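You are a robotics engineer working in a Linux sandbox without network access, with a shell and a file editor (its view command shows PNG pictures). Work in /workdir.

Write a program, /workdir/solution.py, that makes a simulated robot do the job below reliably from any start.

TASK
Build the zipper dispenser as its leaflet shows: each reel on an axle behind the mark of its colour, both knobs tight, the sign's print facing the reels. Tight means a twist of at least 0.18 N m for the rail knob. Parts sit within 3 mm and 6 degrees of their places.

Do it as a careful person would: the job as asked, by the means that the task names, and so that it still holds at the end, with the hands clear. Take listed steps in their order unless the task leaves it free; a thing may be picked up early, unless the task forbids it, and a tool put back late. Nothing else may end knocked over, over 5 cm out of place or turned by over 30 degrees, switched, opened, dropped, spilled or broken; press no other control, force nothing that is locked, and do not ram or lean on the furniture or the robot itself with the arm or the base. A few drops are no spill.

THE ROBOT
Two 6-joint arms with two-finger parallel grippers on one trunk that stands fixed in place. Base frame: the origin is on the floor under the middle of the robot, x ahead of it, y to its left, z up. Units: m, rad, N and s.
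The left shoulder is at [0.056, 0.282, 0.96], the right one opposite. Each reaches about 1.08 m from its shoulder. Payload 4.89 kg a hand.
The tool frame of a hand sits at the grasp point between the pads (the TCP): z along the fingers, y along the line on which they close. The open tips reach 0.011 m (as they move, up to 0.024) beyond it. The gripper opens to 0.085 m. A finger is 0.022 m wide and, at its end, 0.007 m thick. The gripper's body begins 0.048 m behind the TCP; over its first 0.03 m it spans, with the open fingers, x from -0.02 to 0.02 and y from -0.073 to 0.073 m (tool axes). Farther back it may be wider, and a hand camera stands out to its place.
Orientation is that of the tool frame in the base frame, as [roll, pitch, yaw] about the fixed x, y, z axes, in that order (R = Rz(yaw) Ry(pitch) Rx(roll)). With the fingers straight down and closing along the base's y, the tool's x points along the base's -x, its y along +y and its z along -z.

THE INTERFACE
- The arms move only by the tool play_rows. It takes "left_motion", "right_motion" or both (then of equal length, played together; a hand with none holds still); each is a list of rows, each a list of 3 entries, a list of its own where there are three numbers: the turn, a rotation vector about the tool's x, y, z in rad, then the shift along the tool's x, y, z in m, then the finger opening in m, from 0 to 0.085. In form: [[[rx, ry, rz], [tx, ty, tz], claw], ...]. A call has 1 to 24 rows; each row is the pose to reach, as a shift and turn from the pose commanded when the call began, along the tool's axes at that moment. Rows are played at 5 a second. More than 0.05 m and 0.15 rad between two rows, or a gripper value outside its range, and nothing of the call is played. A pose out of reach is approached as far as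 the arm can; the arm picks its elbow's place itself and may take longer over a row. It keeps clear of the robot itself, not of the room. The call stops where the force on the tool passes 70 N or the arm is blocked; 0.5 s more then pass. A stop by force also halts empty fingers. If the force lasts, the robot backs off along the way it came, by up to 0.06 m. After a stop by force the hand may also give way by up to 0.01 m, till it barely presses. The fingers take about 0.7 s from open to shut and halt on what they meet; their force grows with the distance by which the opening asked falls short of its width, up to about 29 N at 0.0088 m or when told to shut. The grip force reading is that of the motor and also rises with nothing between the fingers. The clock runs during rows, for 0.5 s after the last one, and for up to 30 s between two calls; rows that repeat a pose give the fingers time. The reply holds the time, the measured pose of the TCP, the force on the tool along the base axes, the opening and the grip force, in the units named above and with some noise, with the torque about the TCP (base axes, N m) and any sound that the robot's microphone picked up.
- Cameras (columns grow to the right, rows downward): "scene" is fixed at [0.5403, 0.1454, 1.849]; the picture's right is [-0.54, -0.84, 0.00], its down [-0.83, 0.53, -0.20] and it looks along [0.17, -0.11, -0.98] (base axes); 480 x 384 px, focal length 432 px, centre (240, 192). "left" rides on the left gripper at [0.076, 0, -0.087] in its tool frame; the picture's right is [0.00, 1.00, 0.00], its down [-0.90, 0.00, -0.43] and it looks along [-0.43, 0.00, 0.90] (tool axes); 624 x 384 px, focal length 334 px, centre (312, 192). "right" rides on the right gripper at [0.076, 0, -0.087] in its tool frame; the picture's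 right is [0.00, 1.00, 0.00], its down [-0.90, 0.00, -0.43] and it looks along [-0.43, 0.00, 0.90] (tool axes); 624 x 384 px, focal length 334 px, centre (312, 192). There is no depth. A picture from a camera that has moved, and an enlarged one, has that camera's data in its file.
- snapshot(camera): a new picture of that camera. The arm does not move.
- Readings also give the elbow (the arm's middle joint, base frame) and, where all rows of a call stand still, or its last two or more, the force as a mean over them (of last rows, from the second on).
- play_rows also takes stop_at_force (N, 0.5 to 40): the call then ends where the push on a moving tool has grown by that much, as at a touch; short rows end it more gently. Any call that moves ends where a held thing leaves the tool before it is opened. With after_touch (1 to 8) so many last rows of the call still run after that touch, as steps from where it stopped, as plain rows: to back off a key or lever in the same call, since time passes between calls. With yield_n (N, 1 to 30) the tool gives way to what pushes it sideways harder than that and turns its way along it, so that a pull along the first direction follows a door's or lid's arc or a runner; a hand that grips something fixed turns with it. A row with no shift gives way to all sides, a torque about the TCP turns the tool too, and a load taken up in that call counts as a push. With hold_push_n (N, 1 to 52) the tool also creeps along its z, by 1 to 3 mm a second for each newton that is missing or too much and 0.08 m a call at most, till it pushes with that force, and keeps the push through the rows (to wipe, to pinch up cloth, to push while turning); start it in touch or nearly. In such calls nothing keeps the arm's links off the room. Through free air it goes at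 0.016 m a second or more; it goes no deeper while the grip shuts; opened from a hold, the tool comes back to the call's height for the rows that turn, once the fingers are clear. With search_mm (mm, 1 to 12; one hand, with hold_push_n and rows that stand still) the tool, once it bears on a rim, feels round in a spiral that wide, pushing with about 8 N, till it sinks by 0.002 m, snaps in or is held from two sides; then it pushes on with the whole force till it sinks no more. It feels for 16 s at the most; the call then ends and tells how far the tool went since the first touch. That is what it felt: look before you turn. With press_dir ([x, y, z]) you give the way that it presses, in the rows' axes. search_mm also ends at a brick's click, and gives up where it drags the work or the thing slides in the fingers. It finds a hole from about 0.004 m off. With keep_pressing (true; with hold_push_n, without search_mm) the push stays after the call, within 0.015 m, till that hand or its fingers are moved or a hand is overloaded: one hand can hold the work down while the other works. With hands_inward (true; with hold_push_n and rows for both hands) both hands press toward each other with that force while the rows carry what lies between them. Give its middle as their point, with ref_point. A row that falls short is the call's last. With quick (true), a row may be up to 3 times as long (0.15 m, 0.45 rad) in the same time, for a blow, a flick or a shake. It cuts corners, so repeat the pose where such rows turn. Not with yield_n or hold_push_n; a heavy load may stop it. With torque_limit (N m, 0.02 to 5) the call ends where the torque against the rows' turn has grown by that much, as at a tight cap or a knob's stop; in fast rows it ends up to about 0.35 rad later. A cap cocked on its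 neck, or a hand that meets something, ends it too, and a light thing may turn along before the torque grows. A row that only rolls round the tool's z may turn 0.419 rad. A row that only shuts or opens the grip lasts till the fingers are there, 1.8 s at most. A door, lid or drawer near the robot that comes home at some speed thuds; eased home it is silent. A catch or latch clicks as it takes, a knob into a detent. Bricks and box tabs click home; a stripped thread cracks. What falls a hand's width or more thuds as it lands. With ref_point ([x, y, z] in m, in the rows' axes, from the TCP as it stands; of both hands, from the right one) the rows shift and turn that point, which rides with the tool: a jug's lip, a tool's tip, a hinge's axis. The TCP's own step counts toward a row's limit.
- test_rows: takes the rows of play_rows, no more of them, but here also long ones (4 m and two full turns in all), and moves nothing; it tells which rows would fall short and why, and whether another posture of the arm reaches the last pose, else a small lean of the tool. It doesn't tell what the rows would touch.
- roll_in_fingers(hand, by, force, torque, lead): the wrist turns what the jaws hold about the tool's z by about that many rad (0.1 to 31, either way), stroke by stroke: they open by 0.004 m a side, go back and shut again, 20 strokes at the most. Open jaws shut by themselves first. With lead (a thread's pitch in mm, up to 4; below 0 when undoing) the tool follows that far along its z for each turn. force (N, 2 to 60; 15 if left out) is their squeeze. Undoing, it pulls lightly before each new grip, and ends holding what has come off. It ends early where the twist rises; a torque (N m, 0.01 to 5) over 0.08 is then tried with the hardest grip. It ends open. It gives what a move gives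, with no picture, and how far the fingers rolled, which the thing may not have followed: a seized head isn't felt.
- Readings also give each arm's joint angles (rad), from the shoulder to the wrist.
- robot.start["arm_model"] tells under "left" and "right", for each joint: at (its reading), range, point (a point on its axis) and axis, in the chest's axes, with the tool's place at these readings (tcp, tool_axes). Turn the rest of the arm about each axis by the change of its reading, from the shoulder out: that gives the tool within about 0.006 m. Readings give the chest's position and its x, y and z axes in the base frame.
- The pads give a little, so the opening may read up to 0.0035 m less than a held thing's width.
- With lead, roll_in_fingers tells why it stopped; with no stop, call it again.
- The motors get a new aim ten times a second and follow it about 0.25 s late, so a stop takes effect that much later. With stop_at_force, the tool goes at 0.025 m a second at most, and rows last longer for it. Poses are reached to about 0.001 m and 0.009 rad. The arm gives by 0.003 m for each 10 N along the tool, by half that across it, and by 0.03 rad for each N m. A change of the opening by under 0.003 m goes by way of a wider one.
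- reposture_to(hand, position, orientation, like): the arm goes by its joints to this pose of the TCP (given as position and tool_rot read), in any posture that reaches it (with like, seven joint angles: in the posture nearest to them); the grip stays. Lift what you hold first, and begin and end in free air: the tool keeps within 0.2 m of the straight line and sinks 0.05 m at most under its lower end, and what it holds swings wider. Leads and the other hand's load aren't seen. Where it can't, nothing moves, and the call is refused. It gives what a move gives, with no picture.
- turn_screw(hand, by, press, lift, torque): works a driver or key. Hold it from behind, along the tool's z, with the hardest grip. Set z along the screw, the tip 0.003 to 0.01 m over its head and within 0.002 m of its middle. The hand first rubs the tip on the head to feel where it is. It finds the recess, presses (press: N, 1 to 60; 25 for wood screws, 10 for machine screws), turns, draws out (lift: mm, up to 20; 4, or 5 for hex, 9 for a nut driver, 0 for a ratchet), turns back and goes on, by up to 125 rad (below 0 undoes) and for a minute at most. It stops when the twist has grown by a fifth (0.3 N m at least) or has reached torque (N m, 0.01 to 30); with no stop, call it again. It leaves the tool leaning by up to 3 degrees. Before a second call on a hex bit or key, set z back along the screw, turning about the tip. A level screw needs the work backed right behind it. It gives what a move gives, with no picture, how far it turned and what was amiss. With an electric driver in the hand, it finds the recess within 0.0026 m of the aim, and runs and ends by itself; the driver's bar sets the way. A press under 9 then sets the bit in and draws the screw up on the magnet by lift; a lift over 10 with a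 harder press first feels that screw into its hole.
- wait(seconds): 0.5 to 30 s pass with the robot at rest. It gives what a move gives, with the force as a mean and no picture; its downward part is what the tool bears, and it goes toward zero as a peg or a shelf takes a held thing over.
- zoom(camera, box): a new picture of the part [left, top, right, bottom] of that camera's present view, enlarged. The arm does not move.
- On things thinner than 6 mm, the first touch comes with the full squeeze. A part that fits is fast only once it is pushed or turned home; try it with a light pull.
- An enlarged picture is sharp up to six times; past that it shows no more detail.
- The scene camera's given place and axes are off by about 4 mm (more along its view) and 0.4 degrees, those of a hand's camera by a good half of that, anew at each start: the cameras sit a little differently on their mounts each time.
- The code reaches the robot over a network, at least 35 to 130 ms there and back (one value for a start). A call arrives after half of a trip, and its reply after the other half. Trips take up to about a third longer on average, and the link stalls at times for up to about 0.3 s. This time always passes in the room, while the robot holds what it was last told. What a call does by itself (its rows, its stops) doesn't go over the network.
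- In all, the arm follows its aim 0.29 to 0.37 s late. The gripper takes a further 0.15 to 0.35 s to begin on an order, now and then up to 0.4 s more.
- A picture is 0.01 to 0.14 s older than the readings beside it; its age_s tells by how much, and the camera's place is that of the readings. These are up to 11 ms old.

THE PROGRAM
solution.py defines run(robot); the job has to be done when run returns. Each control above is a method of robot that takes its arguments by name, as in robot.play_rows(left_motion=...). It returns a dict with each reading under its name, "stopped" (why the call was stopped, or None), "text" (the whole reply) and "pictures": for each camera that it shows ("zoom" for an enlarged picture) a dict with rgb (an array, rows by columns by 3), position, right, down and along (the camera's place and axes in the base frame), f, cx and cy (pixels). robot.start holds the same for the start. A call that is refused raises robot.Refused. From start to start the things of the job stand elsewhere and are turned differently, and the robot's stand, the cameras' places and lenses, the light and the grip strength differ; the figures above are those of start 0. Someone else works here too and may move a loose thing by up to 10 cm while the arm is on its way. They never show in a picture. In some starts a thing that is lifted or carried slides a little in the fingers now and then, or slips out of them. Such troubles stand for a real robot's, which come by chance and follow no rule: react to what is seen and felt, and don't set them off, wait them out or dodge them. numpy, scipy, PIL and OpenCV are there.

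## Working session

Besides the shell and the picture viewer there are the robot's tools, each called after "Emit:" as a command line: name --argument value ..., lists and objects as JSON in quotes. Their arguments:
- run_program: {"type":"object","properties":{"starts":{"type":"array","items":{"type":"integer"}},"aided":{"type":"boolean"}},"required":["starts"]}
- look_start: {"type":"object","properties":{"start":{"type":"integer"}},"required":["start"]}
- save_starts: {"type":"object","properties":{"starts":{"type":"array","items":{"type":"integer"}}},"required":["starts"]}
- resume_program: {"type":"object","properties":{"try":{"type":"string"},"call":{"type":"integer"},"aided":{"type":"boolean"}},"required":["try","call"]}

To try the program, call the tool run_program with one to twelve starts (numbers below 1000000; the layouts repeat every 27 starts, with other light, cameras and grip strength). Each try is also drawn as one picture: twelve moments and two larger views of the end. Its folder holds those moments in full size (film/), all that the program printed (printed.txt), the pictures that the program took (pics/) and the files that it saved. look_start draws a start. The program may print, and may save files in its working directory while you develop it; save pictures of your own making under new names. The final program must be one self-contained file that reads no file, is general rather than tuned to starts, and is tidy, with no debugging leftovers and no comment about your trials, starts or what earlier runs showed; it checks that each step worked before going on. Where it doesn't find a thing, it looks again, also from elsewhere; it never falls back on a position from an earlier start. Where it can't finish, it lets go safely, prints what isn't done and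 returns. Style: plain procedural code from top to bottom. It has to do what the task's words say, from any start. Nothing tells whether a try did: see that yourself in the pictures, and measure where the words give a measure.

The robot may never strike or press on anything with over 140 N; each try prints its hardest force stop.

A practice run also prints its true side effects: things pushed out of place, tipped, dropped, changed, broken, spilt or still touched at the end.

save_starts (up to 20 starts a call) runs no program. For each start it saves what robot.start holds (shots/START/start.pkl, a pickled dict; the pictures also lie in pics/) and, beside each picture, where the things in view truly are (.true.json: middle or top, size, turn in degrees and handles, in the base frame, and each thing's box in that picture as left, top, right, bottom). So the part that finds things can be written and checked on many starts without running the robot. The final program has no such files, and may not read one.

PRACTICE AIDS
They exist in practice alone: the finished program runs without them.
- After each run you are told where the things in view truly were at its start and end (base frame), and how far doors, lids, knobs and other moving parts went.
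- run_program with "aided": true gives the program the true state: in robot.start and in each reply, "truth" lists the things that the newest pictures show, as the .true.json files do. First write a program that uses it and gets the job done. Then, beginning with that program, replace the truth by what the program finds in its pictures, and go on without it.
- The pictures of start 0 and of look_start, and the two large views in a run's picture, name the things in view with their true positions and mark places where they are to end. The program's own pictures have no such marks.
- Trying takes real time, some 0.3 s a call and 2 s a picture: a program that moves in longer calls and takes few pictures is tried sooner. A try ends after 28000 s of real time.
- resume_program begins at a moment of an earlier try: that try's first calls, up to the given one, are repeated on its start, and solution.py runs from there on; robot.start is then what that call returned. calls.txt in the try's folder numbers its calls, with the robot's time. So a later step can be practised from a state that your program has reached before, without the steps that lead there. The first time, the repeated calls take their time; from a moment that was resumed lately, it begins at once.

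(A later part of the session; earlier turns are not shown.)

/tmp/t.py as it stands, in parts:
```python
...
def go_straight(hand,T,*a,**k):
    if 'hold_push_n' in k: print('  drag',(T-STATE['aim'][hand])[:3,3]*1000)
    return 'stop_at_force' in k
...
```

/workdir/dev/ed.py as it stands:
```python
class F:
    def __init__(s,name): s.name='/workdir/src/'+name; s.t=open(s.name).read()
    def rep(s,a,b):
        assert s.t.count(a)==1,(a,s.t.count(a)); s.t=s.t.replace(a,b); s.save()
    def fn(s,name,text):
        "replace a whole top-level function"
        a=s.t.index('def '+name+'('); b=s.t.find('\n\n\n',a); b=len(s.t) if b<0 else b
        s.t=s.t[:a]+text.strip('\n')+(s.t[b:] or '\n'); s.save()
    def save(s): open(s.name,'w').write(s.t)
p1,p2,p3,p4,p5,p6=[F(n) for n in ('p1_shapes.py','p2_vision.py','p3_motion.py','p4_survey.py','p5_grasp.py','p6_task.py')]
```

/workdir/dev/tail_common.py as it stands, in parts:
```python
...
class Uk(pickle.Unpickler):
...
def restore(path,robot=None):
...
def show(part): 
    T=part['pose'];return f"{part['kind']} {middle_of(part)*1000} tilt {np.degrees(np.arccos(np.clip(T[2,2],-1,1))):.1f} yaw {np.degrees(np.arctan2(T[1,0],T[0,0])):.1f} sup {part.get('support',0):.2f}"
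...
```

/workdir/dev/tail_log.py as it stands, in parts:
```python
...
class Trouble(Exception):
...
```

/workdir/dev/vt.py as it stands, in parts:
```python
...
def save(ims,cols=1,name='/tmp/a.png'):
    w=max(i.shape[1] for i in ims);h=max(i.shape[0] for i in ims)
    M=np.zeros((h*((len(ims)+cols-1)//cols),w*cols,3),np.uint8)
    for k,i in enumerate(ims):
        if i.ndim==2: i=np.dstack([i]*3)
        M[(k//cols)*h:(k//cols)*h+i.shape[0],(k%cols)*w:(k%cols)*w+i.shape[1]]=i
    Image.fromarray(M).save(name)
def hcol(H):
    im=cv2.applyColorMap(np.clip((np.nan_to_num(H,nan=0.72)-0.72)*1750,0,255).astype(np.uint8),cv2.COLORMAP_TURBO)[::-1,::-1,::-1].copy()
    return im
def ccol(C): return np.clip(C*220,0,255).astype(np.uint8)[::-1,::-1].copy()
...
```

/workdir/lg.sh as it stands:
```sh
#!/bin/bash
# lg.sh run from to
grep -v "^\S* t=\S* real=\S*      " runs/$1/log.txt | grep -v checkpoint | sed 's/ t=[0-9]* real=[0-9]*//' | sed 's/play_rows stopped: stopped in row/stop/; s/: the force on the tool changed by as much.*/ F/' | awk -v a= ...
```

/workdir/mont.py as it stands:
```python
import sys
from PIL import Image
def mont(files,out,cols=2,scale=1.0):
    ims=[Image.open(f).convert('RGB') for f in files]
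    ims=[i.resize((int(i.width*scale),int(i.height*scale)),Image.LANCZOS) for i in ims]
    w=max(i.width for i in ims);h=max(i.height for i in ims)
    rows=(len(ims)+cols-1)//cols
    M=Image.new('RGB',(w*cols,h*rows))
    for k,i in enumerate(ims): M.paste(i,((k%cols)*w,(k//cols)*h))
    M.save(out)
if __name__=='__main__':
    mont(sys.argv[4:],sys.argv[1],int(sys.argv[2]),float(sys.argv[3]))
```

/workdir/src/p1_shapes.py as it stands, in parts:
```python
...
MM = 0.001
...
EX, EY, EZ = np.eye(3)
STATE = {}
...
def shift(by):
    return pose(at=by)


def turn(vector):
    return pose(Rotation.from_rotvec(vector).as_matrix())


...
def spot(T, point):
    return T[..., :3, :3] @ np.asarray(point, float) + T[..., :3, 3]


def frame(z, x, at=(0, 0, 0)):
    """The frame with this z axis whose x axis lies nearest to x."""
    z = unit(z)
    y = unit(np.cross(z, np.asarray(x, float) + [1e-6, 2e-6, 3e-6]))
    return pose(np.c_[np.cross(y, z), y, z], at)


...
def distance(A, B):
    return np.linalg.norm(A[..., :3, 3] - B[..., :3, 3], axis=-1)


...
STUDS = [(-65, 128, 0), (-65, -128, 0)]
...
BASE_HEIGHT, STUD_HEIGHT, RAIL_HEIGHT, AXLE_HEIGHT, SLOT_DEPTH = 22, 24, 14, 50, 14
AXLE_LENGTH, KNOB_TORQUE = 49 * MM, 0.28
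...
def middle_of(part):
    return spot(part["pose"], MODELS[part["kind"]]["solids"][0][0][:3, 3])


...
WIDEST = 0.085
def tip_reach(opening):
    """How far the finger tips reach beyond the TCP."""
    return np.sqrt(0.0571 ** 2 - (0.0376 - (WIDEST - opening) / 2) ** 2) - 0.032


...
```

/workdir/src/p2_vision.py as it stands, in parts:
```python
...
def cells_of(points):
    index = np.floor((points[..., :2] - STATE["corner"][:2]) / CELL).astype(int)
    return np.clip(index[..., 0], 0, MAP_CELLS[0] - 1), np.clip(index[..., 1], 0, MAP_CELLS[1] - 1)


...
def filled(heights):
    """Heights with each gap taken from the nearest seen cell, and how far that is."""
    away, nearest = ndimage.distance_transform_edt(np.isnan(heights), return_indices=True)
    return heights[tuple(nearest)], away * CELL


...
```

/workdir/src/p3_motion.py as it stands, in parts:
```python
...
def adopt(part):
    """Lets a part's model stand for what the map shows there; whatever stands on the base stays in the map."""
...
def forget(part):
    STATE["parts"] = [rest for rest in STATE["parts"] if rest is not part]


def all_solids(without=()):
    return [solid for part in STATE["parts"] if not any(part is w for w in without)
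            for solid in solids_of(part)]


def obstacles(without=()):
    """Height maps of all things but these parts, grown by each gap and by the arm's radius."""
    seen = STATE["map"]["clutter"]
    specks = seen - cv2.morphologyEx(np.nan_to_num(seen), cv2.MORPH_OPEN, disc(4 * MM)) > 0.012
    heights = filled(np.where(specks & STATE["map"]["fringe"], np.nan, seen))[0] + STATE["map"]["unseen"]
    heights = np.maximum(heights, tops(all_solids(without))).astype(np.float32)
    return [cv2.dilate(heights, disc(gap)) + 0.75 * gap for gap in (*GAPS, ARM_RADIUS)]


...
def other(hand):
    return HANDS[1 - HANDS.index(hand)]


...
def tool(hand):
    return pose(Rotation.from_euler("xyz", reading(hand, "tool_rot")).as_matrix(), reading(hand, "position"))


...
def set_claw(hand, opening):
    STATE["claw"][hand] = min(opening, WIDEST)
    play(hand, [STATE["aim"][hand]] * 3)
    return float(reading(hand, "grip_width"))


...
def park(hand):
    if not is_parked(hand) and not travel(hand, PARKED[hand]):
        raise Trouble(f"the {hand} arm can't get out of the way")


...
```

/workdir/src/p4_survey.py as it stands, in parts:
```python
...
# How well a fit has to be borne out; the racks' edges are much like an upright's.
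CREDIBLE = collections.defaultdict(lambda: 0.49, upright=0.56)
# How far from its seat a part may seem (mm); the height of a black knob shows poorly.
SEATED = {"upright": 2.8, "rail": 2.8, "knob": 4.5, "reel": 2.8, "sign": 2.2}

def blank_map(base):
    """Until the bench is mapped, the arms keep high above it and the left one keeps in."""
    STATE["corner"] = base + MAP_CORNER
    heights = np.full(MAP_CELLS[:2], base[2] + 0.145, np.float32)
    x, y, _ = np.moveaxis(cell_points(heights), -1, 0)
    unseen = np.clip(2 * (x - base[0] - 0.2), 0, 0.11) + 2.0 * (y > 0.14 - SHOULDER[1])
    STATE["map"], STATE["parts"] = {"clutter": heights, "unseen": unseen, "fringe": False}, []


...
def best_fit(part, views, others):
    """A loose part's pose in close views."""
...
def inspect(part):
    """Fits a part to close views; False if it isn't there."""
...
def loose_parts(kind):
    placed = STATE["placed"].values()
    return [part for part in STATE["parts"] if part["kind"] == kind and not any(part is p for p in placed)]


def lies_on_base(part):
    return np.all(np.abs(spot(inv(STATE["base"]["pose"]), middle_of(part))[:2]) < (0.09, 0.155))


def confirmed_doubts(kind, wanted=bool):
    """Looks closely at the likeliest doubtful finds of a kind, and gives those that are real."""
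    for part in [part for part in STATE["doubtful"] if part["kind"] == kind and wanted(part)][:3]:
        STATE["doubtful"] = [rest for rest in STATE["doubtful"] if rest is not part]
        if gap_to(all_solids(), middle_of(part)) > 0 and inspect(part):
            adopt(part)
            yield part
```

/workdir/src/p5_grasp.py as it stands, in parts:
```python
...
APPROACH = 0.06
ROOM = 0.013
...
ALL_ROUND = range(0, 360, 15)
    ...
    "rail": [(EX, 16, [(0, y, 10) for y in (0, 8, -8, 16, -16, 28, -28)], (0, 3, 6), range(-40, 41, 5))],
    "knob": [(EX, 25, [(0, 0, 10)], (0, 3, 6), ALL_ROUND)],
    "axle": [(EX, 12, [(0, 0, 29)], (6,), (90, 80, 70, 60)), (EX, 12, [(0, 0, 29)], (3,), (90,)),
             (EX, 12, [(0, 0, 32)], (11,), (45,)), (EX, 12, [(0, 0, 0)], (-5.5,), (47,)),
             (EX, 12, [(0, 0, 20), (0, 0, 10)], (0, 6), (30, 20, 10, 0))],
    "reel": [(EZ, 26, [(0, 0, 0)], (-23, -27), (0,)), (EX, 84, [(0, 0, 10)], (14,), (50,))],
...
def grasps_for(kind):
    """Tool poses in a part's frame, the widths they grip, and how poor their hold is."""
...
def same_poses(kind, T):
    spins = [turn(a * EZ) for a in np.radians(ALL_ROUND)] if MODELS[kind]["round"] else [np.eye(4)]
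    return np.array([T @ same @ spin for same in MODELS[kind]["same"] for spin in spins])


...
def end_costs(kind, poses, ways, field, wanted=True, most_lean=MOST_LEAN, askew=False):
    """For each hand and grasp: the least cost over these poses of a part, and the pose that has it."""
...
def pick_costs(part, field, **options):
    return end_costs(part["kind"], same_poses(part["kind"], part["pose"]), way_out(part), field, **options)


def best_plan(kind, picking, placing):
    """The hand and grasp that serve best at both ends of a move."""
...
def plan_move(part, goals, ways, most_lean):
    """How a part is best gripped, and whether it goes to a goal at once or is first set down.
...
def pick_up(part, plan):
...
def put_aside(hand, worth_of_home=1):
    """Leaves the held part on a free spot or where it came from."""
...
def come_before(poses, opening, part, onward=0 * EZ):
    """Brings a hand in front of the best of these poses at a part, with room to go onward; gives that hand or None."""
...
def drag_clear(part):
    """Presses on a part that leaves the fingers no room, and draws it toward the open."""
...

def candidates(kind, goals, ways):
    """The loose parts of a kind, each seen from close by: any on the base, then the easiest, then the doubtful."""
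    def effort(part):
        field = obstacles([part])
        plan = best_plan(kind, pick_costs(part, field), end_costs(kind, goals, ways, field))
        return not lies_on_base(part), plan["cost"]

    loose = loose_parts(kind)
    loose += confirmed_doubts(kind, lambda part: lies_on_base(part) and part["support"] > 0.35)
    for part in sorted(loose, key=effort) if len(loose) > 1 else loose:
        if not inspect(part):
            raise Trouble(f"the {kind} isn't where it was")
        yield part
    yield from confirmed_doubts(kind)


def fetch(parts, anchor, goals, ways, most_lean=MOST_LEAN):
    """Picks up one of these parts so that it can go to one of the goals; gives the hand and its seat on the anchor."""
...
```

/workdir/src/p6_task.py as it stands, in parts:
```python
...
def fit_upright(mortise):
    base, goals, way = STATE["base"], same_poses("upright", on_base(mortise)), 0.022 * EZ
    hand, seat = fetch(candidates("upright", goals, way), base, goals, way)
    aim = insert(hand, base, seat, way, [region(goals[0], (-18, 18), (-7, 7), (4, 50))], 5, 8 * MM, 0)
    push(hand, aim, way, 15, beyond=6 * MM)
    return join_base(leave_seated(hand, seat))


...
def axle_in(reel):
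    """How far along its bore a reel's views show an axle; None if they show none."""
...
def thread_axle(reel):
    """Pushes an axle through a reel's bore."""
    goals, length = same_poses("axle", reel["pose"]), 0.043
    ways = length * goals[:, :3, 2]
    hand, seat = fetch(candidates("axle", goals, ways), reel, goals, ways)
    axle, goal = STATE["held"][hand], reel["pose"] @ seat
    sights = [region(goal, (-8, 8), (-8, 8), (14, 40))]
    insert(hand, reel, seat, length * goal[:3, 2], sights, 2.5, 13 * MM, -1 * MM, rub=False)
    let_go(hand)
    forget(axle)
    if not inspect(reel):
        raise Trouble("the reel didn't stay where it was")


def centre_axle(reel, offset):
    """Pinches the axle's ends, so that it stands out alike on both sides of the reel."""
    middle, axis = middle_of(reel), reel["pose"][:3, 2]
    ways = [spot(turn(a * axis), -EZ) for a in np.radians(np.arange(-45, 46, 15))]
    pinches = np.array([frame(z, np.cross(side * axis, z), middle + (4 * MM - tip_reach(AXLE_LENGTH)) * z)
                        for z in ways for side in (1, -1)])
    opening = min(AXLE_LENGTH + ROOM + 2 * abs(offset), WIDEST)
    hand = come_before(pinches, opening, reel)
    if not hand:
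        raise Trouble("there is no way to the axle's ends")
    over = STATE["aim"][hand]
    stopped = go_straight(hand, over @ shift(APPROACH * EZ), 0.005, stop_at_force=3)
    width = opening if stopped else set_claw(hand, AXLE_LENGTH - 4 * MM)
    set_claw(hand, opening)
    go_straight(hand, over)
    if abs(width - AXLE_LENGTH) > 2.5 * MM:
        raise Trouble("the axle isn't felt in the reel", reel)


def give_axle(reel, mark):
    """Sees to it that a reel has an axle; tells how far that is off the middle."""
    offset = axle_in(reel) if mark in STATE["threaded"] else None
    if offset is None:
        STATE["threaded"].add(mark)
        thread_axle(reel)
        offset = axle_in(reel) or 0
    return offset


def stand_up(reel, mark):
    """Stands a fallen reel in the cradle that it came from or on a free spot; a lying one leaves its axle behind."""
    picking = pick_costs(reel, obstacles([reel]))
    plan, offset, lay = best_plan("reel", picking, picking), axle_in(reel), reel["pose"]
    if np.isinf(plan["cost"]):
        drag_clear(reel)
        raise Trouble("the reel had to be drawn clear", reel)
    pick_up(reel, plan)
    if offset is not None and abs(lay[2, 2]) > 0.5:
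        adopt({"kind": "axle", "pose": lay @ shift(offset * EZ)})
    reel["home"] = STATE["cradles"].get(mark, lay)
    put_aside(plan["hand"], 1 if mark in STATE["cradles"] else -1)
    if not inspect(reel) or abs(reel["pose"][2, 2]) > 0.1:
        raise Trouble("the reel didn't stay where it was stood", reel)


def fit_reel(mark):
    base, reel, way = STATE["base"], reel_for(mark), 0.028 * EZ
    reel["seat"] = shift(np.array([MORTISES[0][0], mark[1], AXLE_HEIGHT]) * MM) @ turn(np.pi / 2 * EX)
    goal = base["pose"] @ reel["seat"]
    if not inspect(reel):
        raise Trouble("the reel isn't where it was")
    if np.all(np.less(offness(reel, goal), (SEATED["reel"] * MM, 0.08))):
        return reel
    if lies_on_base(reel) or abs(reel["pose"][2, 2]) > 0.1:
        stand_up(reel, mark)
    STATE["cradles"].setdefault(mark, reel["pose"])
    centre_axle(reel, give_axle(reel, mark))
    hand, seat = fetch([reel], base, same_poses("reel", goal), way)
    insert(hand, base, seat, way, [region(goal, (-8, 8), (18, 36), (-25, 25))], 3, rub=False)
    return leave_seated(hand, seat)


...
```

```bash
cd /workdir; cat > /tmp/e.py <<'E'
exec(open('/workdir/dev/ed.py').read())
p6.fn('centre_axle','''
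def centre_axle(reel):
    """Pinches the axle's ends, so that it stands out alike on both sides of the reel; False if no axle is felt."""
    offset, middle, axis = axle_in(reel) or 0, middle_of(reel), reel["pose"][:3, 2]
    ways = [spot(turn(a * axis), -EZ) for a in np.radians(np.arange(-45, 46, 15))]
    for opening in (WIDEST, min(AXLE_LENGTH + ROOM + abs(offset), WIDEST)):
        pinches = [frame(z, np.cross(side * axis, z), middle + offset / 2 * axis + (2 * MM - tip_reach(opening)) * z)
                   for z in ways for side in (1, -1)]
        hand = come_before(np.array(pinches), opening, reel)
        if hand:
            break
    else:
        stand_up(reel)
        raise Trouble("the reel had to be moved to reach its axle", reel)
    over = STATE["aim"][hand]
    pinch = over @ shift(APPROACH * EZ)
    stopped = (go_straight(hand, pinch, 0.005, stop_at_force=3)
               or go_straight(hand, shift(-offset / 2 * axis) @ pinch, 0.003, stop_at_force=5))
    width = opening if stopped else set_claw(hand, AXLE_LENGTH - 8 * MM)
    set_claw(hand, opening)
    go_straight(hand, over)
    if width > AXLE_LENGTH + 2.5 * MM:
        raise Trouble("the fingers met something at the axle's ends", reel)
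    return width > AXLE_LENGTH - 4 * MM
''')
p6.fn('give_axle','''
def give_axle(reel, mark):
    """Sees to it that a reel has an axle in its middle."""
    if mark in STATE["threaded"] and centre_axle(reel):
        return
    thread_axle(reel)
    STATE["threaded"].add(mark)
    if not inspect(reel):
        raise Trouble("the reel didn't stay where it was")
    if not centre_axle(reel):
        raise Trouble("the axle isn't felt in the reel")
''')
p6.rep('''    forget(axle)
    if not inspect(reel):
        raise Trouble("the reel didn't stay where it was")
''','''    forget(axle)
''')
p6.fn('stand_up','''
def stand_up(reel):
    """Stands a reel in the cradle that it has left or else on a free spot; a lying one leaves its axle behind."""
    picking = pick_costs(reel, obstacles([reel]))
    plan, offset, lay = best_plan("reel", picking, picking), axle_in(reel), reel["pose"]
    if np.isinf(plan["cost"]):
        drag_clear(reel)
        raise Trouble("the reel had to be drawn clear", reel)
    pick_up(reel, plan)
    if offset is not None and abs(lay[2, 2]) > 0.5:
        adopt({"kind": "axle", "pose": lay @ shift(offset * EZ), "support": 0})
    reel["home"] = lay if reel["cradle"] is None else reel["cradle"]
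    put_aside(plan["hand"], 1 if distance(reel["home"], lay) > 0.01 else -1)
    if not inspect(reel) or abs(reel["pose"][2, 2]) > 0.1:
        raise Trouble("the reel didn't stay where it was stood", reel)
''')
p6.rep('''    if lies_on_base(reel) or abs(reel["pose"][2, 2]) > 0.1:
        stand_up(reel, mark)
    STATE["cradles"].setdefault(mark, reel["pose"])
    centre_axle(reel, give_axle(reel, mark))
''','''    reel["cradle"] = STATE["cradles"].get(mark)
    if lies_on_base(reel) or abs(reel["pose"][2, 2]) > 0.1:
        stand_up(reel)
    STATE["cradles"].setdefault(mark, reel["pose"])
    give_axle(reel, mark)
''')
p5.fn('candidates','''
def candidates(kind, goals, ways):
    """The loose parts of a kind, each seen from close by: any on the base, then the easiest, then the doubtful."""
    def effort(part):
        field = obstacles([part])
        plan = best_plan(kind, pick_costs(part, field), end_costs(kind, goals, ways, field))
        return not lies_on_base(part), part["support"] < CERTAIN, plan["cost"]

    loose = loose_parts(kind)
    loose += confirmed_doubts(kind, lambda part: lies_on_base(part) and part["support"] > 0.35)
    for part in sorted(loose, key=effort) if len(loose) > 1 else loose:
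        if inspect(part):
            yield part
        elif part["support"] > CERTAIN:
            raise Trouble(f"the {kind} isn't where it was")
    yield from confirmed_doubts(kind)
''')
p4.rep('''upright=0.56)
''','''upright=0.56)
CERTAIN = 0.57
''')
E
python3 /tmp/e.py; ./lg.sh 027_start15 910 990 220 | grep -v "plan_move\|refit"
```

```text
[910] survey 62 cpu 129
[910] ===== fit_reel ((-42, 28, 0),)
[916] inspect True reel [909.8 412.3 769.6] tilt 156.7 yaw 8.7 sup 0.85 cpu 0.7
[916]   axle_in -0.005445730261275039
[916] plan left cost 5.85 w 84  z pick [ 26.8  40.4 -87.5] z place [ 26.8  40.4 -87.5] tcp in part [0.  2.  8.3] to [909.8 412.3 769.6] skew 0
[923]  picked, width 82.4 force [-0.4 -0.2 -0.5]
[925]  fingers check_grip reel  n 125 sup 0.91 w 82.4 moved [-0.4  0.  -0.1] [-0.  -0.1  0. ] off square 0.3 cpu 0
[929]  fingers check_grip reel  n 125 sup 0.87 w 82.4 moved [-1.  -0.2  0.1] [-0.   0.1  0. ] off square 0.2 cpu 0
[933]     stop 15 (left hand) F
[933]   push left 0.6 [-0.9  0.7  1.3] [  0.   0. -10.]
[936]   let go left
[936]   put aside left
[942] inspect True reel [696.9  47.8 791.1] tilt 90.2 yaw 180.0 sup 0.87 cpu 0.7
[942]   stood up reel [696.9  47.8 791.1] tilt 90.2 yaw 180.0 sup 0.87
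[942]   axle_in None
[951] inspect True axle [ 696.7 -191.5  766.3] tilt 90.0 yaw -0.1 sup 0.79 cpu 0.9
[951] plan right cost 0.96 w 12  z pick [ -0.2 -17.3 -98.5] z place [  0.2 -17.1 -98.5] tcp in part [ -0.  -18.8  32.3] to [696.9  47.8 791.1] skew 0
[958]  picked, width 11.9 force [-2.8  0.   0.4]
[960]  fingers check_grip axle SLIPPED n 49 sup 0.61 w 11.9 moved [-1.5  0.   3.7] [-0.  -0.   0.2] off square 0.3 cpu 0
[960]   wander left 4 margin 10 cpu 0.4
[967]  fingers check_grip axle  n 136 sup 0.70 w 11.4 moved [ 0.7  0.3 -0.3] [-0.  -0.4  0.1] off square 0.1 cpu 0
[967]   wander left None margin 10 cpu 1.7
[967]   wander left 4 margin 4 cpu 0.5
[968] TROUBLE the left arm can't get out of the way
[968] ===== clear_hands ()
[972]  fingers check_grip axle SLIPPED n 51 sup 0.72 w 11.4 moved [ 1.1 -0.6 -0.4] [-0.1  0.4  0.6] off square 0.9 cpu 0
[976]     stop 5 (right hand) F
[976]   push left 1.1 [ 0.  -0.2 -0.4] [  0. -20.   0.]
[978]   let go right
[978]   put aside right
[983] ===== clear_hands ()
```

```bash
cd /workdir; cat > /tmp/e.py <<'E'
exec(open('/workdir/dev/ed.py').read())
p6.rep('''    thread_axle(reel)
    STATE["threaded"].add(mark)
''','''    STATE["threaded"].add(mark)
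    thread_axle(reel)
''')
p3.rep('''raise Trouble(f"the {hand} arm can't get out of the way")''','''raise Trouble(f"the {hand} arm can't get out of the way", STATE["held"].get(other(hand)))''')
E
python3 /tmp/e.py; ./lg.sh 027_start4 1080 1400 200 | grep -v "plan_move\|refit\|wander" | head -40; ls runs/027_start4/o1[01]* | head -20; ls runs/027_start4/ck*
```

```text
[1082]     roll_in_fingers stopped: the twist at the wrist rose to the torque asked for
[1084]   let go right
[1086] ===== fit_knob ((-65, -128, 0),)
[1095] inspect True knob [ 759.6 -327.8  757.4] tilt 0.0 yaw 0.0 sup 0.81 cpu 3.9
[1104] inspect False knob [ 714.4 -214.6  756.9] tilt 89.0 yaw -178.9 sup 0.39 cpu 17.5
[1113] inspect False knob [ 784.2 -238.   756. ] tilt 87.6 yaw 90.0 sup 0.35 cpu 17.4
[1119]     stop 19 (right hand) F
[1121]   dragged knob [ 731.9 -343.8  757.4] tilt 0.0 yaw 0.0 sup 0.81
[1121] TROUBLE the knob had to be drawn clear
[1121] ===== clear_hands ()
[1133] inspect False knob [ 731.9 -343.8  757.4] tilt 0.0 yaw 0.0 sup 0.81 cpu 15.0
[1133] ===== clear_hands ()
[1368] survey 73 cpu 125
[1368] ===== fit_knob ((-65, -128, 0),)
[1375] inspect True knob [ 759.  -327.6  758.4] tilt 0.0 yaw 0.0 sup 0.66 cpu 3.7
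[1384] inspect False knob [ 734.6 -222.5  756.9] tilt 89.1 yaw -90.1 sup 0.43 cpu 12.3
[1393] inspect False knob [ 784.2 -222.3  759.9] tilt 85.5 yaw 89.2 sup 0.41 cpu 12.4
[1399]     stop 19 (right hand) F
runs/027_start4/o1049_inspect_knob.jpg
runs/027_start4/o1055_take_hold_knob.jpg
runs/027_start4/o1060_check_grip_knob.jpg
runs/027_start4/o1063_check_grip_knob.jpg
runs/027_start4/o1075_take_aim_knob.jpg
runs/027_start4/o1086_is_seated_knob.jpg
runs/027_start4/o1095_inspect_knob.jpg
runs/027_start4/o1104_inspect_knob.jpg
runs/027_start4/o1113_inspect_knob.jpg
runs/027_start4/o1133_inspect_knob.jpg
runs/027_start4/ck_1042_knob.pkl
runs/027_start4/ck_1086_knob.pkl
runs/027_start4/ck_1121_clear_hands.pkl
runs/027_start4/ck_1133_clear_hands.pkl
runs/027_start4/ck_1368_knob.pkl
runs/027_start4/ck_1401_clear_hands.pkl
runs/027_start4/ck_1410_knob.pkl
runs/027_start4/ck_1424_clear_hands.pkl
runs/027_start4/ck_1436_clear_hands.pkl
runs/027_start4/ck_1671_knob.pkl
runs/027_start4/ck_1704_clear_hands.pkl
runs/027_start4/ck_1716_clear_hands.pkl
runs/027_start4/ck_270_upright.pkl
runs/027_start4/ck_308_upright.pkl
runs/027_start4/ck_337_clear_hands.pkl
runs/027_start4/ck_341_clear_hands.pkl
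runs/027_start4/ck_42_clear_hands.pkl
runs/027_start4/ck_572_upright.pkl
runs/027_start4/ck_607_upright.pkl
runs/027_start4/ck_644_upright.pkl
runs/027_start4/ck_682_upright.pkl
runs/027_start4/ck_743_rail.pkl
runs/027_start4/ck_783_knob.pkl
runs/027_start4/ck_800_clear_hands.pkl
runs/027_start4/ck_812_clear_hands.pkl
```

```bash
cd /workdir; python3 mont.py /tmp/a.png 1 0.8 runs/027_start4/o1095_inspect_knob.jpg runs/027_start4/o1133_inspect_knob.jpg; cat > /tmp/t6.py <<'E'
exec(open('/workdir/dev/vt.py').read())
restore('runs/027_start4/ck_1121_clear_hands.pkl');print(tool('right').round(3),STATE['aim']['right'].round(3)); print(STATE['readings']['text'][:600])
Uk.memo_.clear();restore('runs/027_start4/ck_1086_knob.pkl')
k=loose_parts('knob')[0];print(show(k))
H=obstacles([k])[0];i,j=cells_of(middle_of(k))
im=hcol(H[i-40:i+41,j-40:j+41]);c=ccol(STATE['map']['colours'][i-40:i+41,j-40:j+41]);h=hcol(STATE['map']['heights'][i-40:i+41,j-40:j+41])
save([cv2.resize(x,None,fx=4,fy=4,interpolation=cv2.INTER_NEAREST) for x in (im,h,c)],3,'/tmp/b.png')
print(((H[i-16:i+17:2,j-16:j+17:2]-0.749)*1000).round().astype(int)[::-1,::-1])
E
python3 /tmp/t6.py
```

```text
[[-1.  -0.  -0.   0.7]
 [-0.   1.  -0.  -0.3]
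 [ 0.  -0.  -1.   0.9]
 [ 0.   0.   0.   1. ]] [[-1.  -0.  -0.   0.7]
 [-0.   1.  -0.  -0.3]
 [ 0.  -0.  -1.   0.9]
 [ 0.   0.   0.   1. ]]
t: 1784.5
left_position: [0.398, 0.3017, 1.1221]
left_tool_rot: [3.141, -0.004, -3.14]
left_ft_force: [0.3, 0.0, 0.8]
left_moment: [-0.02, 0.01, -0.05]
left_grip_width: 0.0001
left_finger_force: 28.1
left_joint angles: [-0.047, -0.384, 0.0, 1.929, 1.541, 1.573, -0.044]
left_elbow: [-0.097, 0.4052, 1.352]
right_position: [0.7416, -0.3418, 0.8535]
right_tool_rot: [-3.14, -0.002, -3.14]
right_ft_force: [0.6, 0.1, -0.4]
right_moment: [0.0, 0.02, 0.02]
right_grip_width: 0.0002
right_finger_force: 24.9
right_joint angles: [-0.082, 0.611, 0.0, 1.534, 2.143, 1.573, -0.084]
right_elbow: [0.3031, -0.432
knob [ 759.2 -328.2  758. ] tilt 3.6 yaw -0.7 sup 0.70
[[17 17 18 18 18 18 18 18 18 18 18 18 18 18 18 18 17]
 [18 18 18 18 18 18 18 18 18 18 18 18 18 18 18 18 17]
 [18 18 18 18 18 18 18 18 18 18 18 18 18 18 18 18 18]
 [18 18 18 18 18 18 18 18 18 18 18 18 18 18 18 18 18]
 [18 18 18 18 18 18 18 18 18 18 18 18 18 18 18 18 18]
 [ 0  0  0  0 18 18 18 18 18 18 18 18  0  0  0  0  0]
 [ 0  0  0  0  0  0 18 18 18 18 18  0  3  3  0  0  0]
 [ 0  0  0  0  0  0  0 18 18 18  0  0  0  0  0  0  0]
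 [ 0  0  0  0  0  0  0  0  0  0  0  0  0  0  0  0  0]
 [ 0  0  0  0  0  0  0 18  0  0  0  0  0  0  0  0  0]
 [ 0  0  0  0  0  0 18 18  0  0  0  0  0  0  0 -8 -6]
 [17  0  0  0  0 18 18  0  0  0  0  0  0  0  0 -5  0]
 [18 18 18 18 18 18 18  0  0  0  0 -8 -8 -2 -4  0  0]
 [18 18 18 18 18 18 18  0  0  0  0  0 -8 -6 -4  0  0]
 [18 18 18 18 18 18 18  0  0  0  0 -8 -8  0  0  0  0]
 [ 0 18 18 18 18 18 18  0  0  0 -8 -6 -6  0  0 -2  0]
 [ 0 17 18 18 18 18 18  0  0  0 -8 -5 -3  0  0 -3  0]]
```

View /tmp/a.png

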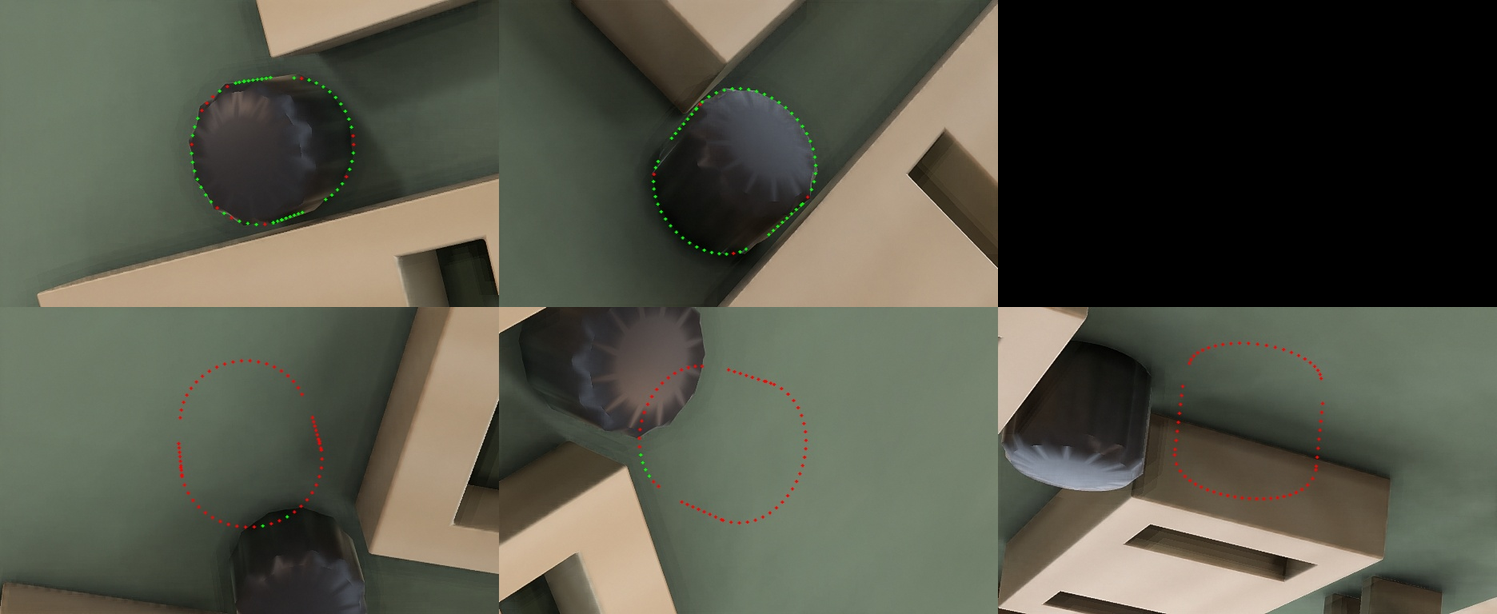

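View /tmp/b.png

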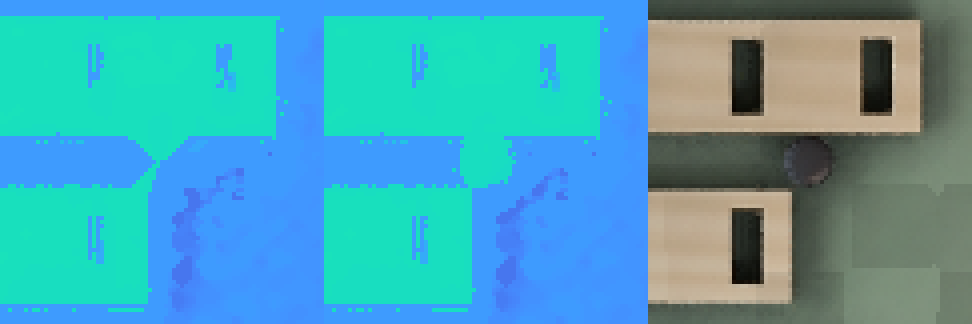

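```bash
cd /workdir; cat > /tmp/e.py <<'E'
exec(open('/workdir/dev/ed.py').read())
p3.rep('''    heights = filled(np.where(specks & STATE["map"]["fringe"], np.nan, seen))[0] + STATE["map"]["unseen"]
''','''    heights = filled(np.where(specks & STATE["map"]["fringe"], np.nan, seen))[0]
    heights = np.minimum(heights, STATE["map"]["heights"]) + STATE["map"]["unseen"]
''')
p4.rep('''{"clutter": heights, "unseen"''','''{"heights": heights, "clutter": heights, "unseen"''')
E
python3 /tmp/e.py; cat > /tmp/t6.py <<'E'
exec(open('/workdir/dev/vt.py').read())
is_in_reach=lambda *a:True
for ck in ('1086','1368','1671'):
    Uk.memo_.clear();restore(f'runs/027_start4/ck_{ck}_knob.pkl')
    k=loose_parts('knob')[0];best=best_fit(k,k['views'],all_solids([k]));k['pose']=shift(np.array([759.4,-327.7,748.5])*MM);print(show(k))
    H=obstacles([k])[0];i,j=cells_of(middle_of(k))
    if ck=='1086': print(((H[i-10:i+11,j-14:j+15]-0.749)*1000).round().astype(int)[::-1,::-1])
    goals=same_poses('knob',STATE['base']['pose']@shift((np.array(STUDS[1])+RAIL_HEIGHT*EZ)*MM))
    plan=plan_move(k,goals,0.017*EZ,0.05);print(plan['cost'],plan.get('rest'),plan.get('from',np.eye(4))[:3,:3].round(2).tolist())
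E
python3 /tmp/t6.py
```

```text
knob [ 759.4 -327.7  758.5] tilt 0.0 yaw 0.0 sup 0.70
[[18 18 18 18 18 18 18 18 18 18 18 18 18 18 18 18 18 18 18 18 18 18 18 18 18 18 18 18 18]
 [18 18 18 18 18 18 18 18 18 18 18 18 18 18 18 18 18 18 18 18 18 18 18 18 18 18 18 18 18]
 [18 18 18 18 18 18 18 18 18 18 18 18 18 18 18 18 18 18 18 18 18 18 18 18 18 18 18 18 18]
 [18 18 18 18 18 18 18 18 18 18 18 18 18 18 18 18 18 18 18 18 18 18 18 18 18 18 17 17 17]
 [ 0  0  0  0  0  0  0  0  0  0 18 18 18 18 18 18 18 18 17 18  0  0  0  0  0  0  0  0  0]
 [ 0  0  0  0  0  0  0  0  0 17 17 17 18 18 18 18 18 17 17 17 17  0  0  0  0  3  4  0  0]
 [ 0  0  0  0  0  0  0  0  0  0 17 17 18 18 18 18 18 18 17 17  0  0  0  0  0  0  0  0  0]
 [ 0  0  0  0  0  0  0  0  0  0  0 18 18 18 18 18 18 18 17  0  0  0  0  0  0  0  0  0  0]
 [ 0  0  0  0  0  0  0  0  0  0  0  0 18 18 18 18 18 18  0  0  0  0  0  0  0  0 -4  0  0]
 [ 0  0  0  0  0  0  0  0  0  0  0  0  0 18 18 18 17  0  0  0  0  0  0  0  0  0  0  0  0]
 [ 0  0  0  0  0  0  0  0  0  0  0  0  0  0 18  0  0  0  0  0  0  0  0  0  0  0  0  0  0]
 [ 0  0  0  0  0  0  0  0  0  0  0  0  0 18 18  0  0  0  0  0  0  0  0  0  0  0  0  0  0]
 [ 0  0  0  0  0  0  0  0  0  0  0  0 18 18  0  0  0  0  0  0  0  0  0  0  0  0  0  0  0]
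 [ 0  0  0  0  0  0  0  0  0  0  0 18 18 18  0  0  0  0  0  0  0  0  0  0  0  0  0  0  0]
 [ 0  0  0  0  0  0  0  0  0  0 17 18 18 17  0  0  0  0  0  0  0  0  0  0  0  0  0  0  0]
 [ 0  0  0  0  0  0  0  0  0  0 17 17 17  0  0  0  0  0  0  0  0  0  0  0  0  0  0  0  0]
 [ 0  0 17  0  0  0  0  0 18  0  0 17 17  0  0  0  0  0  0  0  0  0  0  0  0  0  0  0 -8]
 [18 18 18 18 18 18 18 18 18 18 18 17  0  0  0  0  0  0  0  0  0 -8 -8 -8 -2 -2 -2 -8 -8]
 [18 18 18 18 18 18 18 18 18 18 18 17  0  0  0  0  0  0  0  0  0 -8 -8 -8 -8 -2 -2 -8 -8]
 [18 18 18 18 18 18 18 18 18 18 18 18  0  0  0  0  0  0  0  0  0  0 -8 -8 -8 -2 -2 -4 -4]
 [18 18 18 18 18 18 18 18 18 18 18 18  0  0  0  0  0  0  0  0  0  0 -8 -8 -8 -6 -5 -4  0]]
1.8251138839872567 None [[0.0, -1.0, 0.0], [1.0, 0.0, 0.0], [0.0, 0.0, 1.0]]
knob [ 759.4 -327.7  758.5] tilt 0.0 yaw 0.0 sup 0.66
1.825161568006759 None [[0.0, -1.0, 0.0], [1.0, 0.0, 0.0], [0.0, 0.0, 1.0]]
knob [ 759.4 -327.7  758.5] tilt 0.0 yaw 0.0 sup 0.73
1.8251561729718717 None [[0.0, -1.0, 0.0], [1.0, 0.0, 0.0], [0.0, 0.0, 1.0]]
```

```bash
cd /workdir; cat > /tmp/t7.py <<'E'
exec(open('/workdir/dev/vt.py').read())
for k in ('axle','knob'):
    G,w,c=grasps_for(k);print(k,len(G),[(round(a*1000),round(b,2)) for a,b in zip(w[::2],c[::2])][:40])
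E
python3 /tmp/t7.py | sed 's/np.float64//g'; cat > /tmp/e.py <<'E'
exec(open('/workdir/dev/ed.py').read())
p5.rep('''    "knob": [(EX, 25, [(0, 0, 10)], (0, 3, 6), ALL_ROUND)],''','''    "knob": [(EX, 25, [(0, 0, 10)], (0, 3, 6), ALL_ROUND), (EZ, 20, [(0, 0, 10)], (3,), (0,))],''')
p5.rep('''(0, 6), (30, 20, 10, 0))],''','''(0, 6), (30, 20, 10, 0)),
             (EZ, 49, [(0, y, 0) for y in (0, 7, -7)], (4,), (0,))],''')
E
python3 /tmp/e.py; python3 /tmp/t7.py | sed 's/np.float64//g'; ./lg.sh 027_start13 1240 1400 190 | grep -v "plan_move\|wander" | sed -n '/fit_sign/,$p' | head -50
```

```text
axle 46 [(12, (0.81)), (12, (0.81)), (12, (0.79)), (12, (0.91)), (12, (0.93)), (12, (0.79)), (12, (0.47)), (12, (0.76)), (12, (0.79)), (12, (0.76)), (12, (0.73)), (12, (0.38)), (12, (0.4)), (12, (0.39)), (12, (0.35)), (12, (0.25)), (12, (0.23)), (12, (0.21)), (12, (0.21)), (12, (0.08)), (12, (0.07)), (12, (0.07)), (12, (0.07))]
knob 144 [(25, (0.43)), (25, (0.36)), (25, (0.36)), (25, (0.39)), (25, (0.35)), (25, (0.32)), (25, (0.35)), (25, (0.26)), (25, (0.26)), (25, (0.23)), (25, (0.21)), (25, (0.21)), (25, (0.23)), (25, (0.21)), (25, (0.21)), (25, (0.23)), (25, (0.26)), (25, (0.26)), (25, (0.35)), (25, (0.32)), (25, (0.35)), (25, (0.39)), (25, (0.36)), (25, (0.36)), (25, (0.22)), (25, (0.24)), (25, (0.21)), (25, (0.18)), (25, (0.16)), (25, (0.16)), (25, (0.13)), (25, (0.12)), (25, (0.09)), (25, (0.09)), (25, (0.12)), (25, (0.11)), (25, (0.15)), (25, (0.11)), (25, (0.12)), (25, (0.09))]
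axle 52 [(12, (0.81)), (12, (0.81)), (12, (0.79)), (12, (0.91)), (12, (0.93)), (12, (0.79)), (12, (0.47)), (12, (0.76)), (12, (0.79)), (12, (0.76)), (12, (0.73)), (12, (0.38)), (12, (0.4)), (12, (0.39)), (12, (0.35)), (12, (0.25)), (12, (0.23)), (12, (0.21)), (12, (0.21)), (12, (0.08)), (12, (0.07)), (12, (0.07)), (12, (0.07)), (49, (0.23)), (49, (0.25)), (49, (0.32))]
knob 146 [(25, (0.47)), (25, (0.4)), (25, (0.4)), (25, (0.44)), (25, (0.4)), (25, (0.36)), (25, (0.39)), (25, (0.31)), (25, (0.3)), (25, (0.28)), (25, (0.26)), (25, (0.26)), (25, (0.27)), (25, (0.26)), (25, (0.26)), (25, (0.28)), (25, (0.3)), (25, (0.31)), (25, (0.39)), (25, (0.36)), (25, (0.4)), (25, (0.44)), (25, (0.4)), (25, (0.4)), (25, (0.26)), (25, (0.28)), (25, (0.25)), (25, (0.23)), (25, (0.2)), (25, (0.2)), (25, (0.18)), (25, (0.16)), (25, (0.14)), (25, (0.14)), (25, (0.16)), (25, (0.16)), (25, (0.19)), (25, (0.16)), (25, (0.16)), (25, (0.14))]
[1297] ===== fit_sign ((67, 0, 0),)
[1304] inspect True sign [866.3  72.  830.7] tilt 2.3 yaw 0.0 sup 0.80 cpu 1.0
[1304]   print sign [866.3  72.  830.7] tilt 2.3 yaw 0.0 sup 0.80
[1304] plan left cost 0.42 w 5  z pick [  3.8 -34.5 -93.8] z place [  0.  -34.2 -94. ] tcp in part [ -0.    2.4 141.6] to [868.5  72.3 757. ] skew 0
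[1309]  refit take_hold sign sup 0.79 moved [-0.2  0.4 -0. ] [-0.  -0.   0.1]
[1312]  picked, width 4.8 force [-0.1 -0.3  0.1]
[1314]  fingers check_grip sign  n 51 sup 0.81 w 4.8 moved [-0.5 -0.2  0.5] [-0.1  0.4  0.1] off square 0.5 cpu 0
[1317]  fingers check_grip sign  n 54 sup 0.80 w 4.8 moved [-0.5 -0.1  0.6] [-0.1  0.2  0.1] off square 0.4 cpu 0
[1326]  refit follow base sup 0.79 moved [-0.3  0.2 -0. ] [ 0.   0.  -0.1]
[1326]  fingers take_aim sign  n 142 sup 0.73 w 4.8 moved [-0.3 -0.9 -0.8] [0.1 0.1 0.1] off square 0.3 l 0.78 [ 0.2  0.3 -0.1] r 0.75 [ 0.5 -1.3  0.6] r 0.84 [0.2 0.1 0.2] cpu 1
[1329]   push left -0.3 [-0.1 -0.3 -0.3] [  0. -20.   0.]
[1330]     stop 10 (left hand) F
[1332]   push left -0.4 [-0.1  0.1  2.4] [-210.   30.   10.]
[1334]   let go left
[1336]  refit follow base sup 0.83 moved [-0.1 -0.4 -0. ] [ 0.  -0.   0.1]
[1336]  refit is_seated sign sup 0.83 moved [ 0.   1.1 -1.4] [ 0.  -0.1 -0.1] l 0.81 [-0.2  0.1  0.1] r 0.83 [0.5 0.3 0.4]
[1336]   lean fit sup 0.76 [ 0.2  0.1 -1. ] [-0.1 -0.1  0. ]
[1336] ===== clear_hands ()
[1377]  refit follow base sup 0.81 moved [ 0.   0.1 -0. ] [ 0. -0. -0.]
[1377]  refit is_seated reel sup 0.74 moved [-1.   0.7 -0.3] [ 0.3 -0.1 -0. ]
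[1377]  refit is_seated reel sup 0.83 moved [-0.3 -0.3 -0.3] [0.4 0.1 0. ]
[1377]  refit is_seated reel sup 0.85 moved [-0.5  0.6 -0.7] [ 0.3 -0.1  0. ]
[1377]  refit is_seated reel sup 0.85 moved [-0.5 -0.2  0.2] [ 0.4 -0.2  0. ]
[1377]  refit is_seated sign sup 0.69 moved [-0.   0.8 -0.4] [-0.1 -0.   0. ]
[1377]   lean fit sup 0.70 [ 0.   0.7 -0.3] [-0.1 -0.   0. ]
[1377] ===== clear_hands ()
[1377] END 13
```

```bash
cd /workdir; ./lg.sh 027_start13 1235 1297 190 | grep -v "plan_move\|wander" | sed -n '/fit_sign/,$p' | tail -22;  ./lg.sh 027_start14 900 1100 190 | grep -v "plan_move\|wander\|refit follow" | sed -n '/fit_sign/,$p' | grep -v "check_grip\|picked\|print\|let go" | head -60; ls runs/027_start14/o*is_seated_sign* runs/027_start13/o*is_seated_sign*
```

```text
[1249]  refit take_hold sign sup 0.73 moved [-1.  -0.  -0.1] [ 0.1 -0.3 -0.2]
[1252]  picked, width 5.1000000000000005 force [ 0.1  0.3 -0.5]
[1254]  fingers check_grip sign  n 56 sup 0.78 w 4.7 moved [-0.4  0.5 -0. ] [0.4 0.3 0.1] off square 0.5 cpu 0
[1257]  fingers check_grip sign  n 56 sup 0.78 w 4.7 moved [-0.4  0.5 -0.2] [0.3 0.3 0.4] off square 0.6 cpu 0
[1267]  refit follow base sup 0.75 moved [-0.1 -0.5  0. ] [0.  0.  0.2]
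[1267]  fingers take_aim sign  n 168 sup 0.82 w 4.7 moved [-0.3  0.9 -0.9] [ 0.   0.2 -0.1] off square 0.2 r 0.73 [ 0.8 -0.3  0.3] l 0.74 [-0.3  0.7  0.2] l 0.79 [-0.2  0.3 -0.4] cpu 0
[1270]   push left 0.2 [ 0.2  0.2 -0.2] [-10. -10.   0.]
[1271]     stop 10 (right hand) F
[1273]     stop 9 (right hand) F
[1273]   push left 0.1 [0.1 0.9 0.9] [ 80.  40. -40.]
[1275]   let go right
[1277]  refit follow base sup 0.73 moved [-0.3 -0.3 -0. ] [-0.  -0.   0.1]
[1277]  refit is_seated sign sup 0.67 moved [-4.2  0.3 -0.9] [ 0.  -2.3  0.7] l 0.67 [-0.1 -0.1 -0.1] r 0.74 [0.6 0.1 0.5]
[1277]   lean fit sup 0.75 [-2.8  0.1 -0.7] [ 0.1 -2.4 -0.2]
[1288]  refit follow base sup 0.80 moved [-0.1 -0.1 -0. ] [-0.  0.  0.]
[1288]  refit is_seated sign sup 0.79 moved [-2.7  0.1 -0.8] [-0.1 -2.3 -0.1] l 0.83 [0.3 0.3 0.9] l 0.78 [0.1 0.1 0.1] l 0.81 [-0.2 -0.2  0.8]
[1288]   lean fit sup 0.80 [-2.7  0.2 -0.7] [-0.2 -2.3 -0.1]
[1288]   NOT SEATED sign [868.6  72.3 832. ] tilt 0.0 yaw 0.1 sup 0.76
[1288] TROUBLE the sign doesn't sit in its place
[1288] ===== clear_hands ()
[1297] inspect True sign [866.7  72.4 830.6] tilt 2.2 yaw -0.0 sup 0.81 cpu 1.6
[1297] ===== fit_sign ((67, 0, 0),)
[918] ===== fit_sign ((67, 0, 0),)
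[926] inspect True sign [ 897.2 -247.1  827.4] tilt 5.8 yaw -0.1 sup 0.76 cpu 2.1
[926] plan right cost 1.23 w 5  z pick [ -8.7  49.8 -86.3] z place [ -0.6  50.  -86.6] tcp in part [ -0.   -7.5 148. ] to [868.7  24.1 757.5] skew 0
[931]  refit take_hold sign sup 0.61 moved [-0.5 -0.4 -0.3] [ 0.3 -0.3 -0.1]
[949]  fingers take_aim sign  n 159 sup 0.75 w 4.7 moved [ 0.2  1.  -0.3] [-0.  -0.1 -0.2] off square 0.2 r 0.58 [0.6 0.7 0.5] l 0.77 [0.2 1.2 0.2] l 0.71 [ 0.3  1.  -0.2] cpu 1
[952]   push left 0.2 [-0.1 -0.4 -0.9] [-40.  30.   0.]
[953]     stop 10 (right hand) F
[955]   push left -0.7 [-1.3 -2.   4.5] [  70.  170. -200.]
[959]  refit is_seated sign sup 0.66 moved [ 1.8  1.2 -0.4] [0.9 3.2 1.3] l 0.71 [0.5 1.1 0.1] r 0.60 [1.  0.8 0.8]
[959]   lean fit sup 0.72 [ 4.   0.6 -1.1] [-0.   3.5 -0.4]
[970]  refit is_seated sign sup 0.46 moved [ 1.8 -1.8  3.7] [-0.   3.2 -0.2] l 0.78 [0.5 0.8 0.8] l 0.67 [-0.1 -0.  -0. ] l 0.59 [-0.2  0.7  0.4]
[970]   lean fit sup 0.71 [ 3.3 -0.4 -0.9] [ 0.1  3.6 -0.3]
[970]   NOT SEATED sign [868.8  24.1 832.5] tilt 0.0 yaw 0.6 sup 0.76
[970] TROUBLE the sign doesn't sit in its place
[970] ===== clear_hands ()
[979] inspect True sign [873.   23.5 830.5] tilt 3.5 yaw 0.0 sup 0.89 cpu 1.5
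[979] ===== fit_sign ((67, 0, 0),)
[985] inspect True sign [872.7  23.2 830.5] tilt 3.6 yaw 0.2 sup 0.81 cpu 0.9
[985] plan left cost 1.01 w 5  z pick [ -5.2 -50.1 -86.4] z place [  0.5 -50.  -86.6] tcp in part [  0.    7.5 148. ] to [868.7  24.1 757.5] skew 0
[989]  refit take_hold sign sup 0.82 moved [-0.7 -0.4  0.1] [ 0.1 -0.1  0.1]
[1006]  fingers take_aim sign  n 148 sup 0.83 w 4.7 moved [ 0.5  0.3 -1.5] [-0.2  0.1 -0.4] off square 0.6 l 0.70 [0.6 0.1 0.3] r 0.68 [1.4 0.7 0.5] r 0.82 [0.5 1.5 0.8] cpu 0
[1009]   push left -0.1 [ 0.   0.2 -0.7] [-10. -40.  10.]
[1010]     stop 11 (left hand) F
[1012]   push left -0.3 [-0.6  0.9  3.2] [-140.   20.   20.]
[1016]  refit is_seated sign sup 0.65 moved [ 0.9 -8.6 -0.2] [ 0.1 -1.7  0.6] l 0.71 [0.6 0.4 0.3] r 0.81 [0.6 1.6 0.9]
[1016]   lean fit sup 0.80 [-2.4  0.3 -0.6] [ 0.  -1.9 -0.1]
[1028]  refit is_seated sign sup 0.57 moved [-1.3  0.2  2.8] [-0.3 -1.4 -0.1] l 0.84 [0.9 0.8 0.8] l 0.58 [-0.2  0.8  0.4] l 0.77 [1.  0.7 0.7]
[1028]   lean fit sup 0.75 [-2.6 -0.4 -0.6] [-0.1 -2.  -0.6]
[1028]   NOT SEATED sign [868.8  24.1 832.5] tilt 0.0 yaw 0.6 sup 0.81
[1028] TROUBLE the sign doesn't sit in its place
[1028] ===== clear_hands ()
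[1037] inspect True sign [866.2  22.8 830.5] tilt 1.9 yaw 0.1 sup 0.86 cpu 2.1
[1037] ===== fit_sign ((67, 0, 0),)
[1043] inspect True sign [865.9  22.5 830.7] tilt 1.9 yaw 0.1 sup 0.81 cpu 1.1
[1043] plan left cost 0.67 w 5  z pick [  3.1 -34.5 -93.8] z place [  0.3 -34.2 -94. ] tcp in part [  0.   22.4 141.6] to [868.7  24.1 757.5] skew 0
[1047]  refit take_hold sign sup 0.86 moved [-0.3 -0.2 -0.2] [ 0.  -0.1  0. ]
[1064]  fingers take_aim sign  n 128 sup 0.78 w 4.7 moved [-0.1 -0.  -1.3] [ 0.  -0.1 -0.4] off square 0.5 l 0.66 [0.9 0.9 0.3] r 0.76 [1.9 0.2 1.2] r 0.83 [0.3 1.4 0.6] cpu 1
[1067]   push left -0.0 [-0.2  0.6 -1.3] [  0.  20. -30.]
[1068]     stop 10 (left hand) F
[1070]   push left -0.7 [0.9 1.2 3.2] [-210.   20.  -60.]
[1074]  refit is_seated sign sup 0.78 moved [-0.8 -1.2 -0.5] [ 0.  -0.9  0.1] l 0.78 [0.9 0.6 0.8] r 0.83 [0.5 1.5 0.7]
[1074]   lean fit sup 0.79 [-1.7  1.  -0.6] [-0.  -0.9 -0.1]
[1074] ===== clear_hands ()
runs/027_start13/o1277_is_seated_sign.jpg
runs/027_start13/o1288_is_seated_sign.jpg
runs/027_start13/o1336_is_seated_sign.jpg
runs/027_start14/o0959_is_seated_sign.jpg
runs/027_start14/o0970_is_seated_sign.jpg
runs/027_start14/o1016_is_seated_sign.jpg
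runs/027_start14/o1028_is_seated_sign.jpg
runs/027_start14/o1074_is_seated_sign.jpg
```

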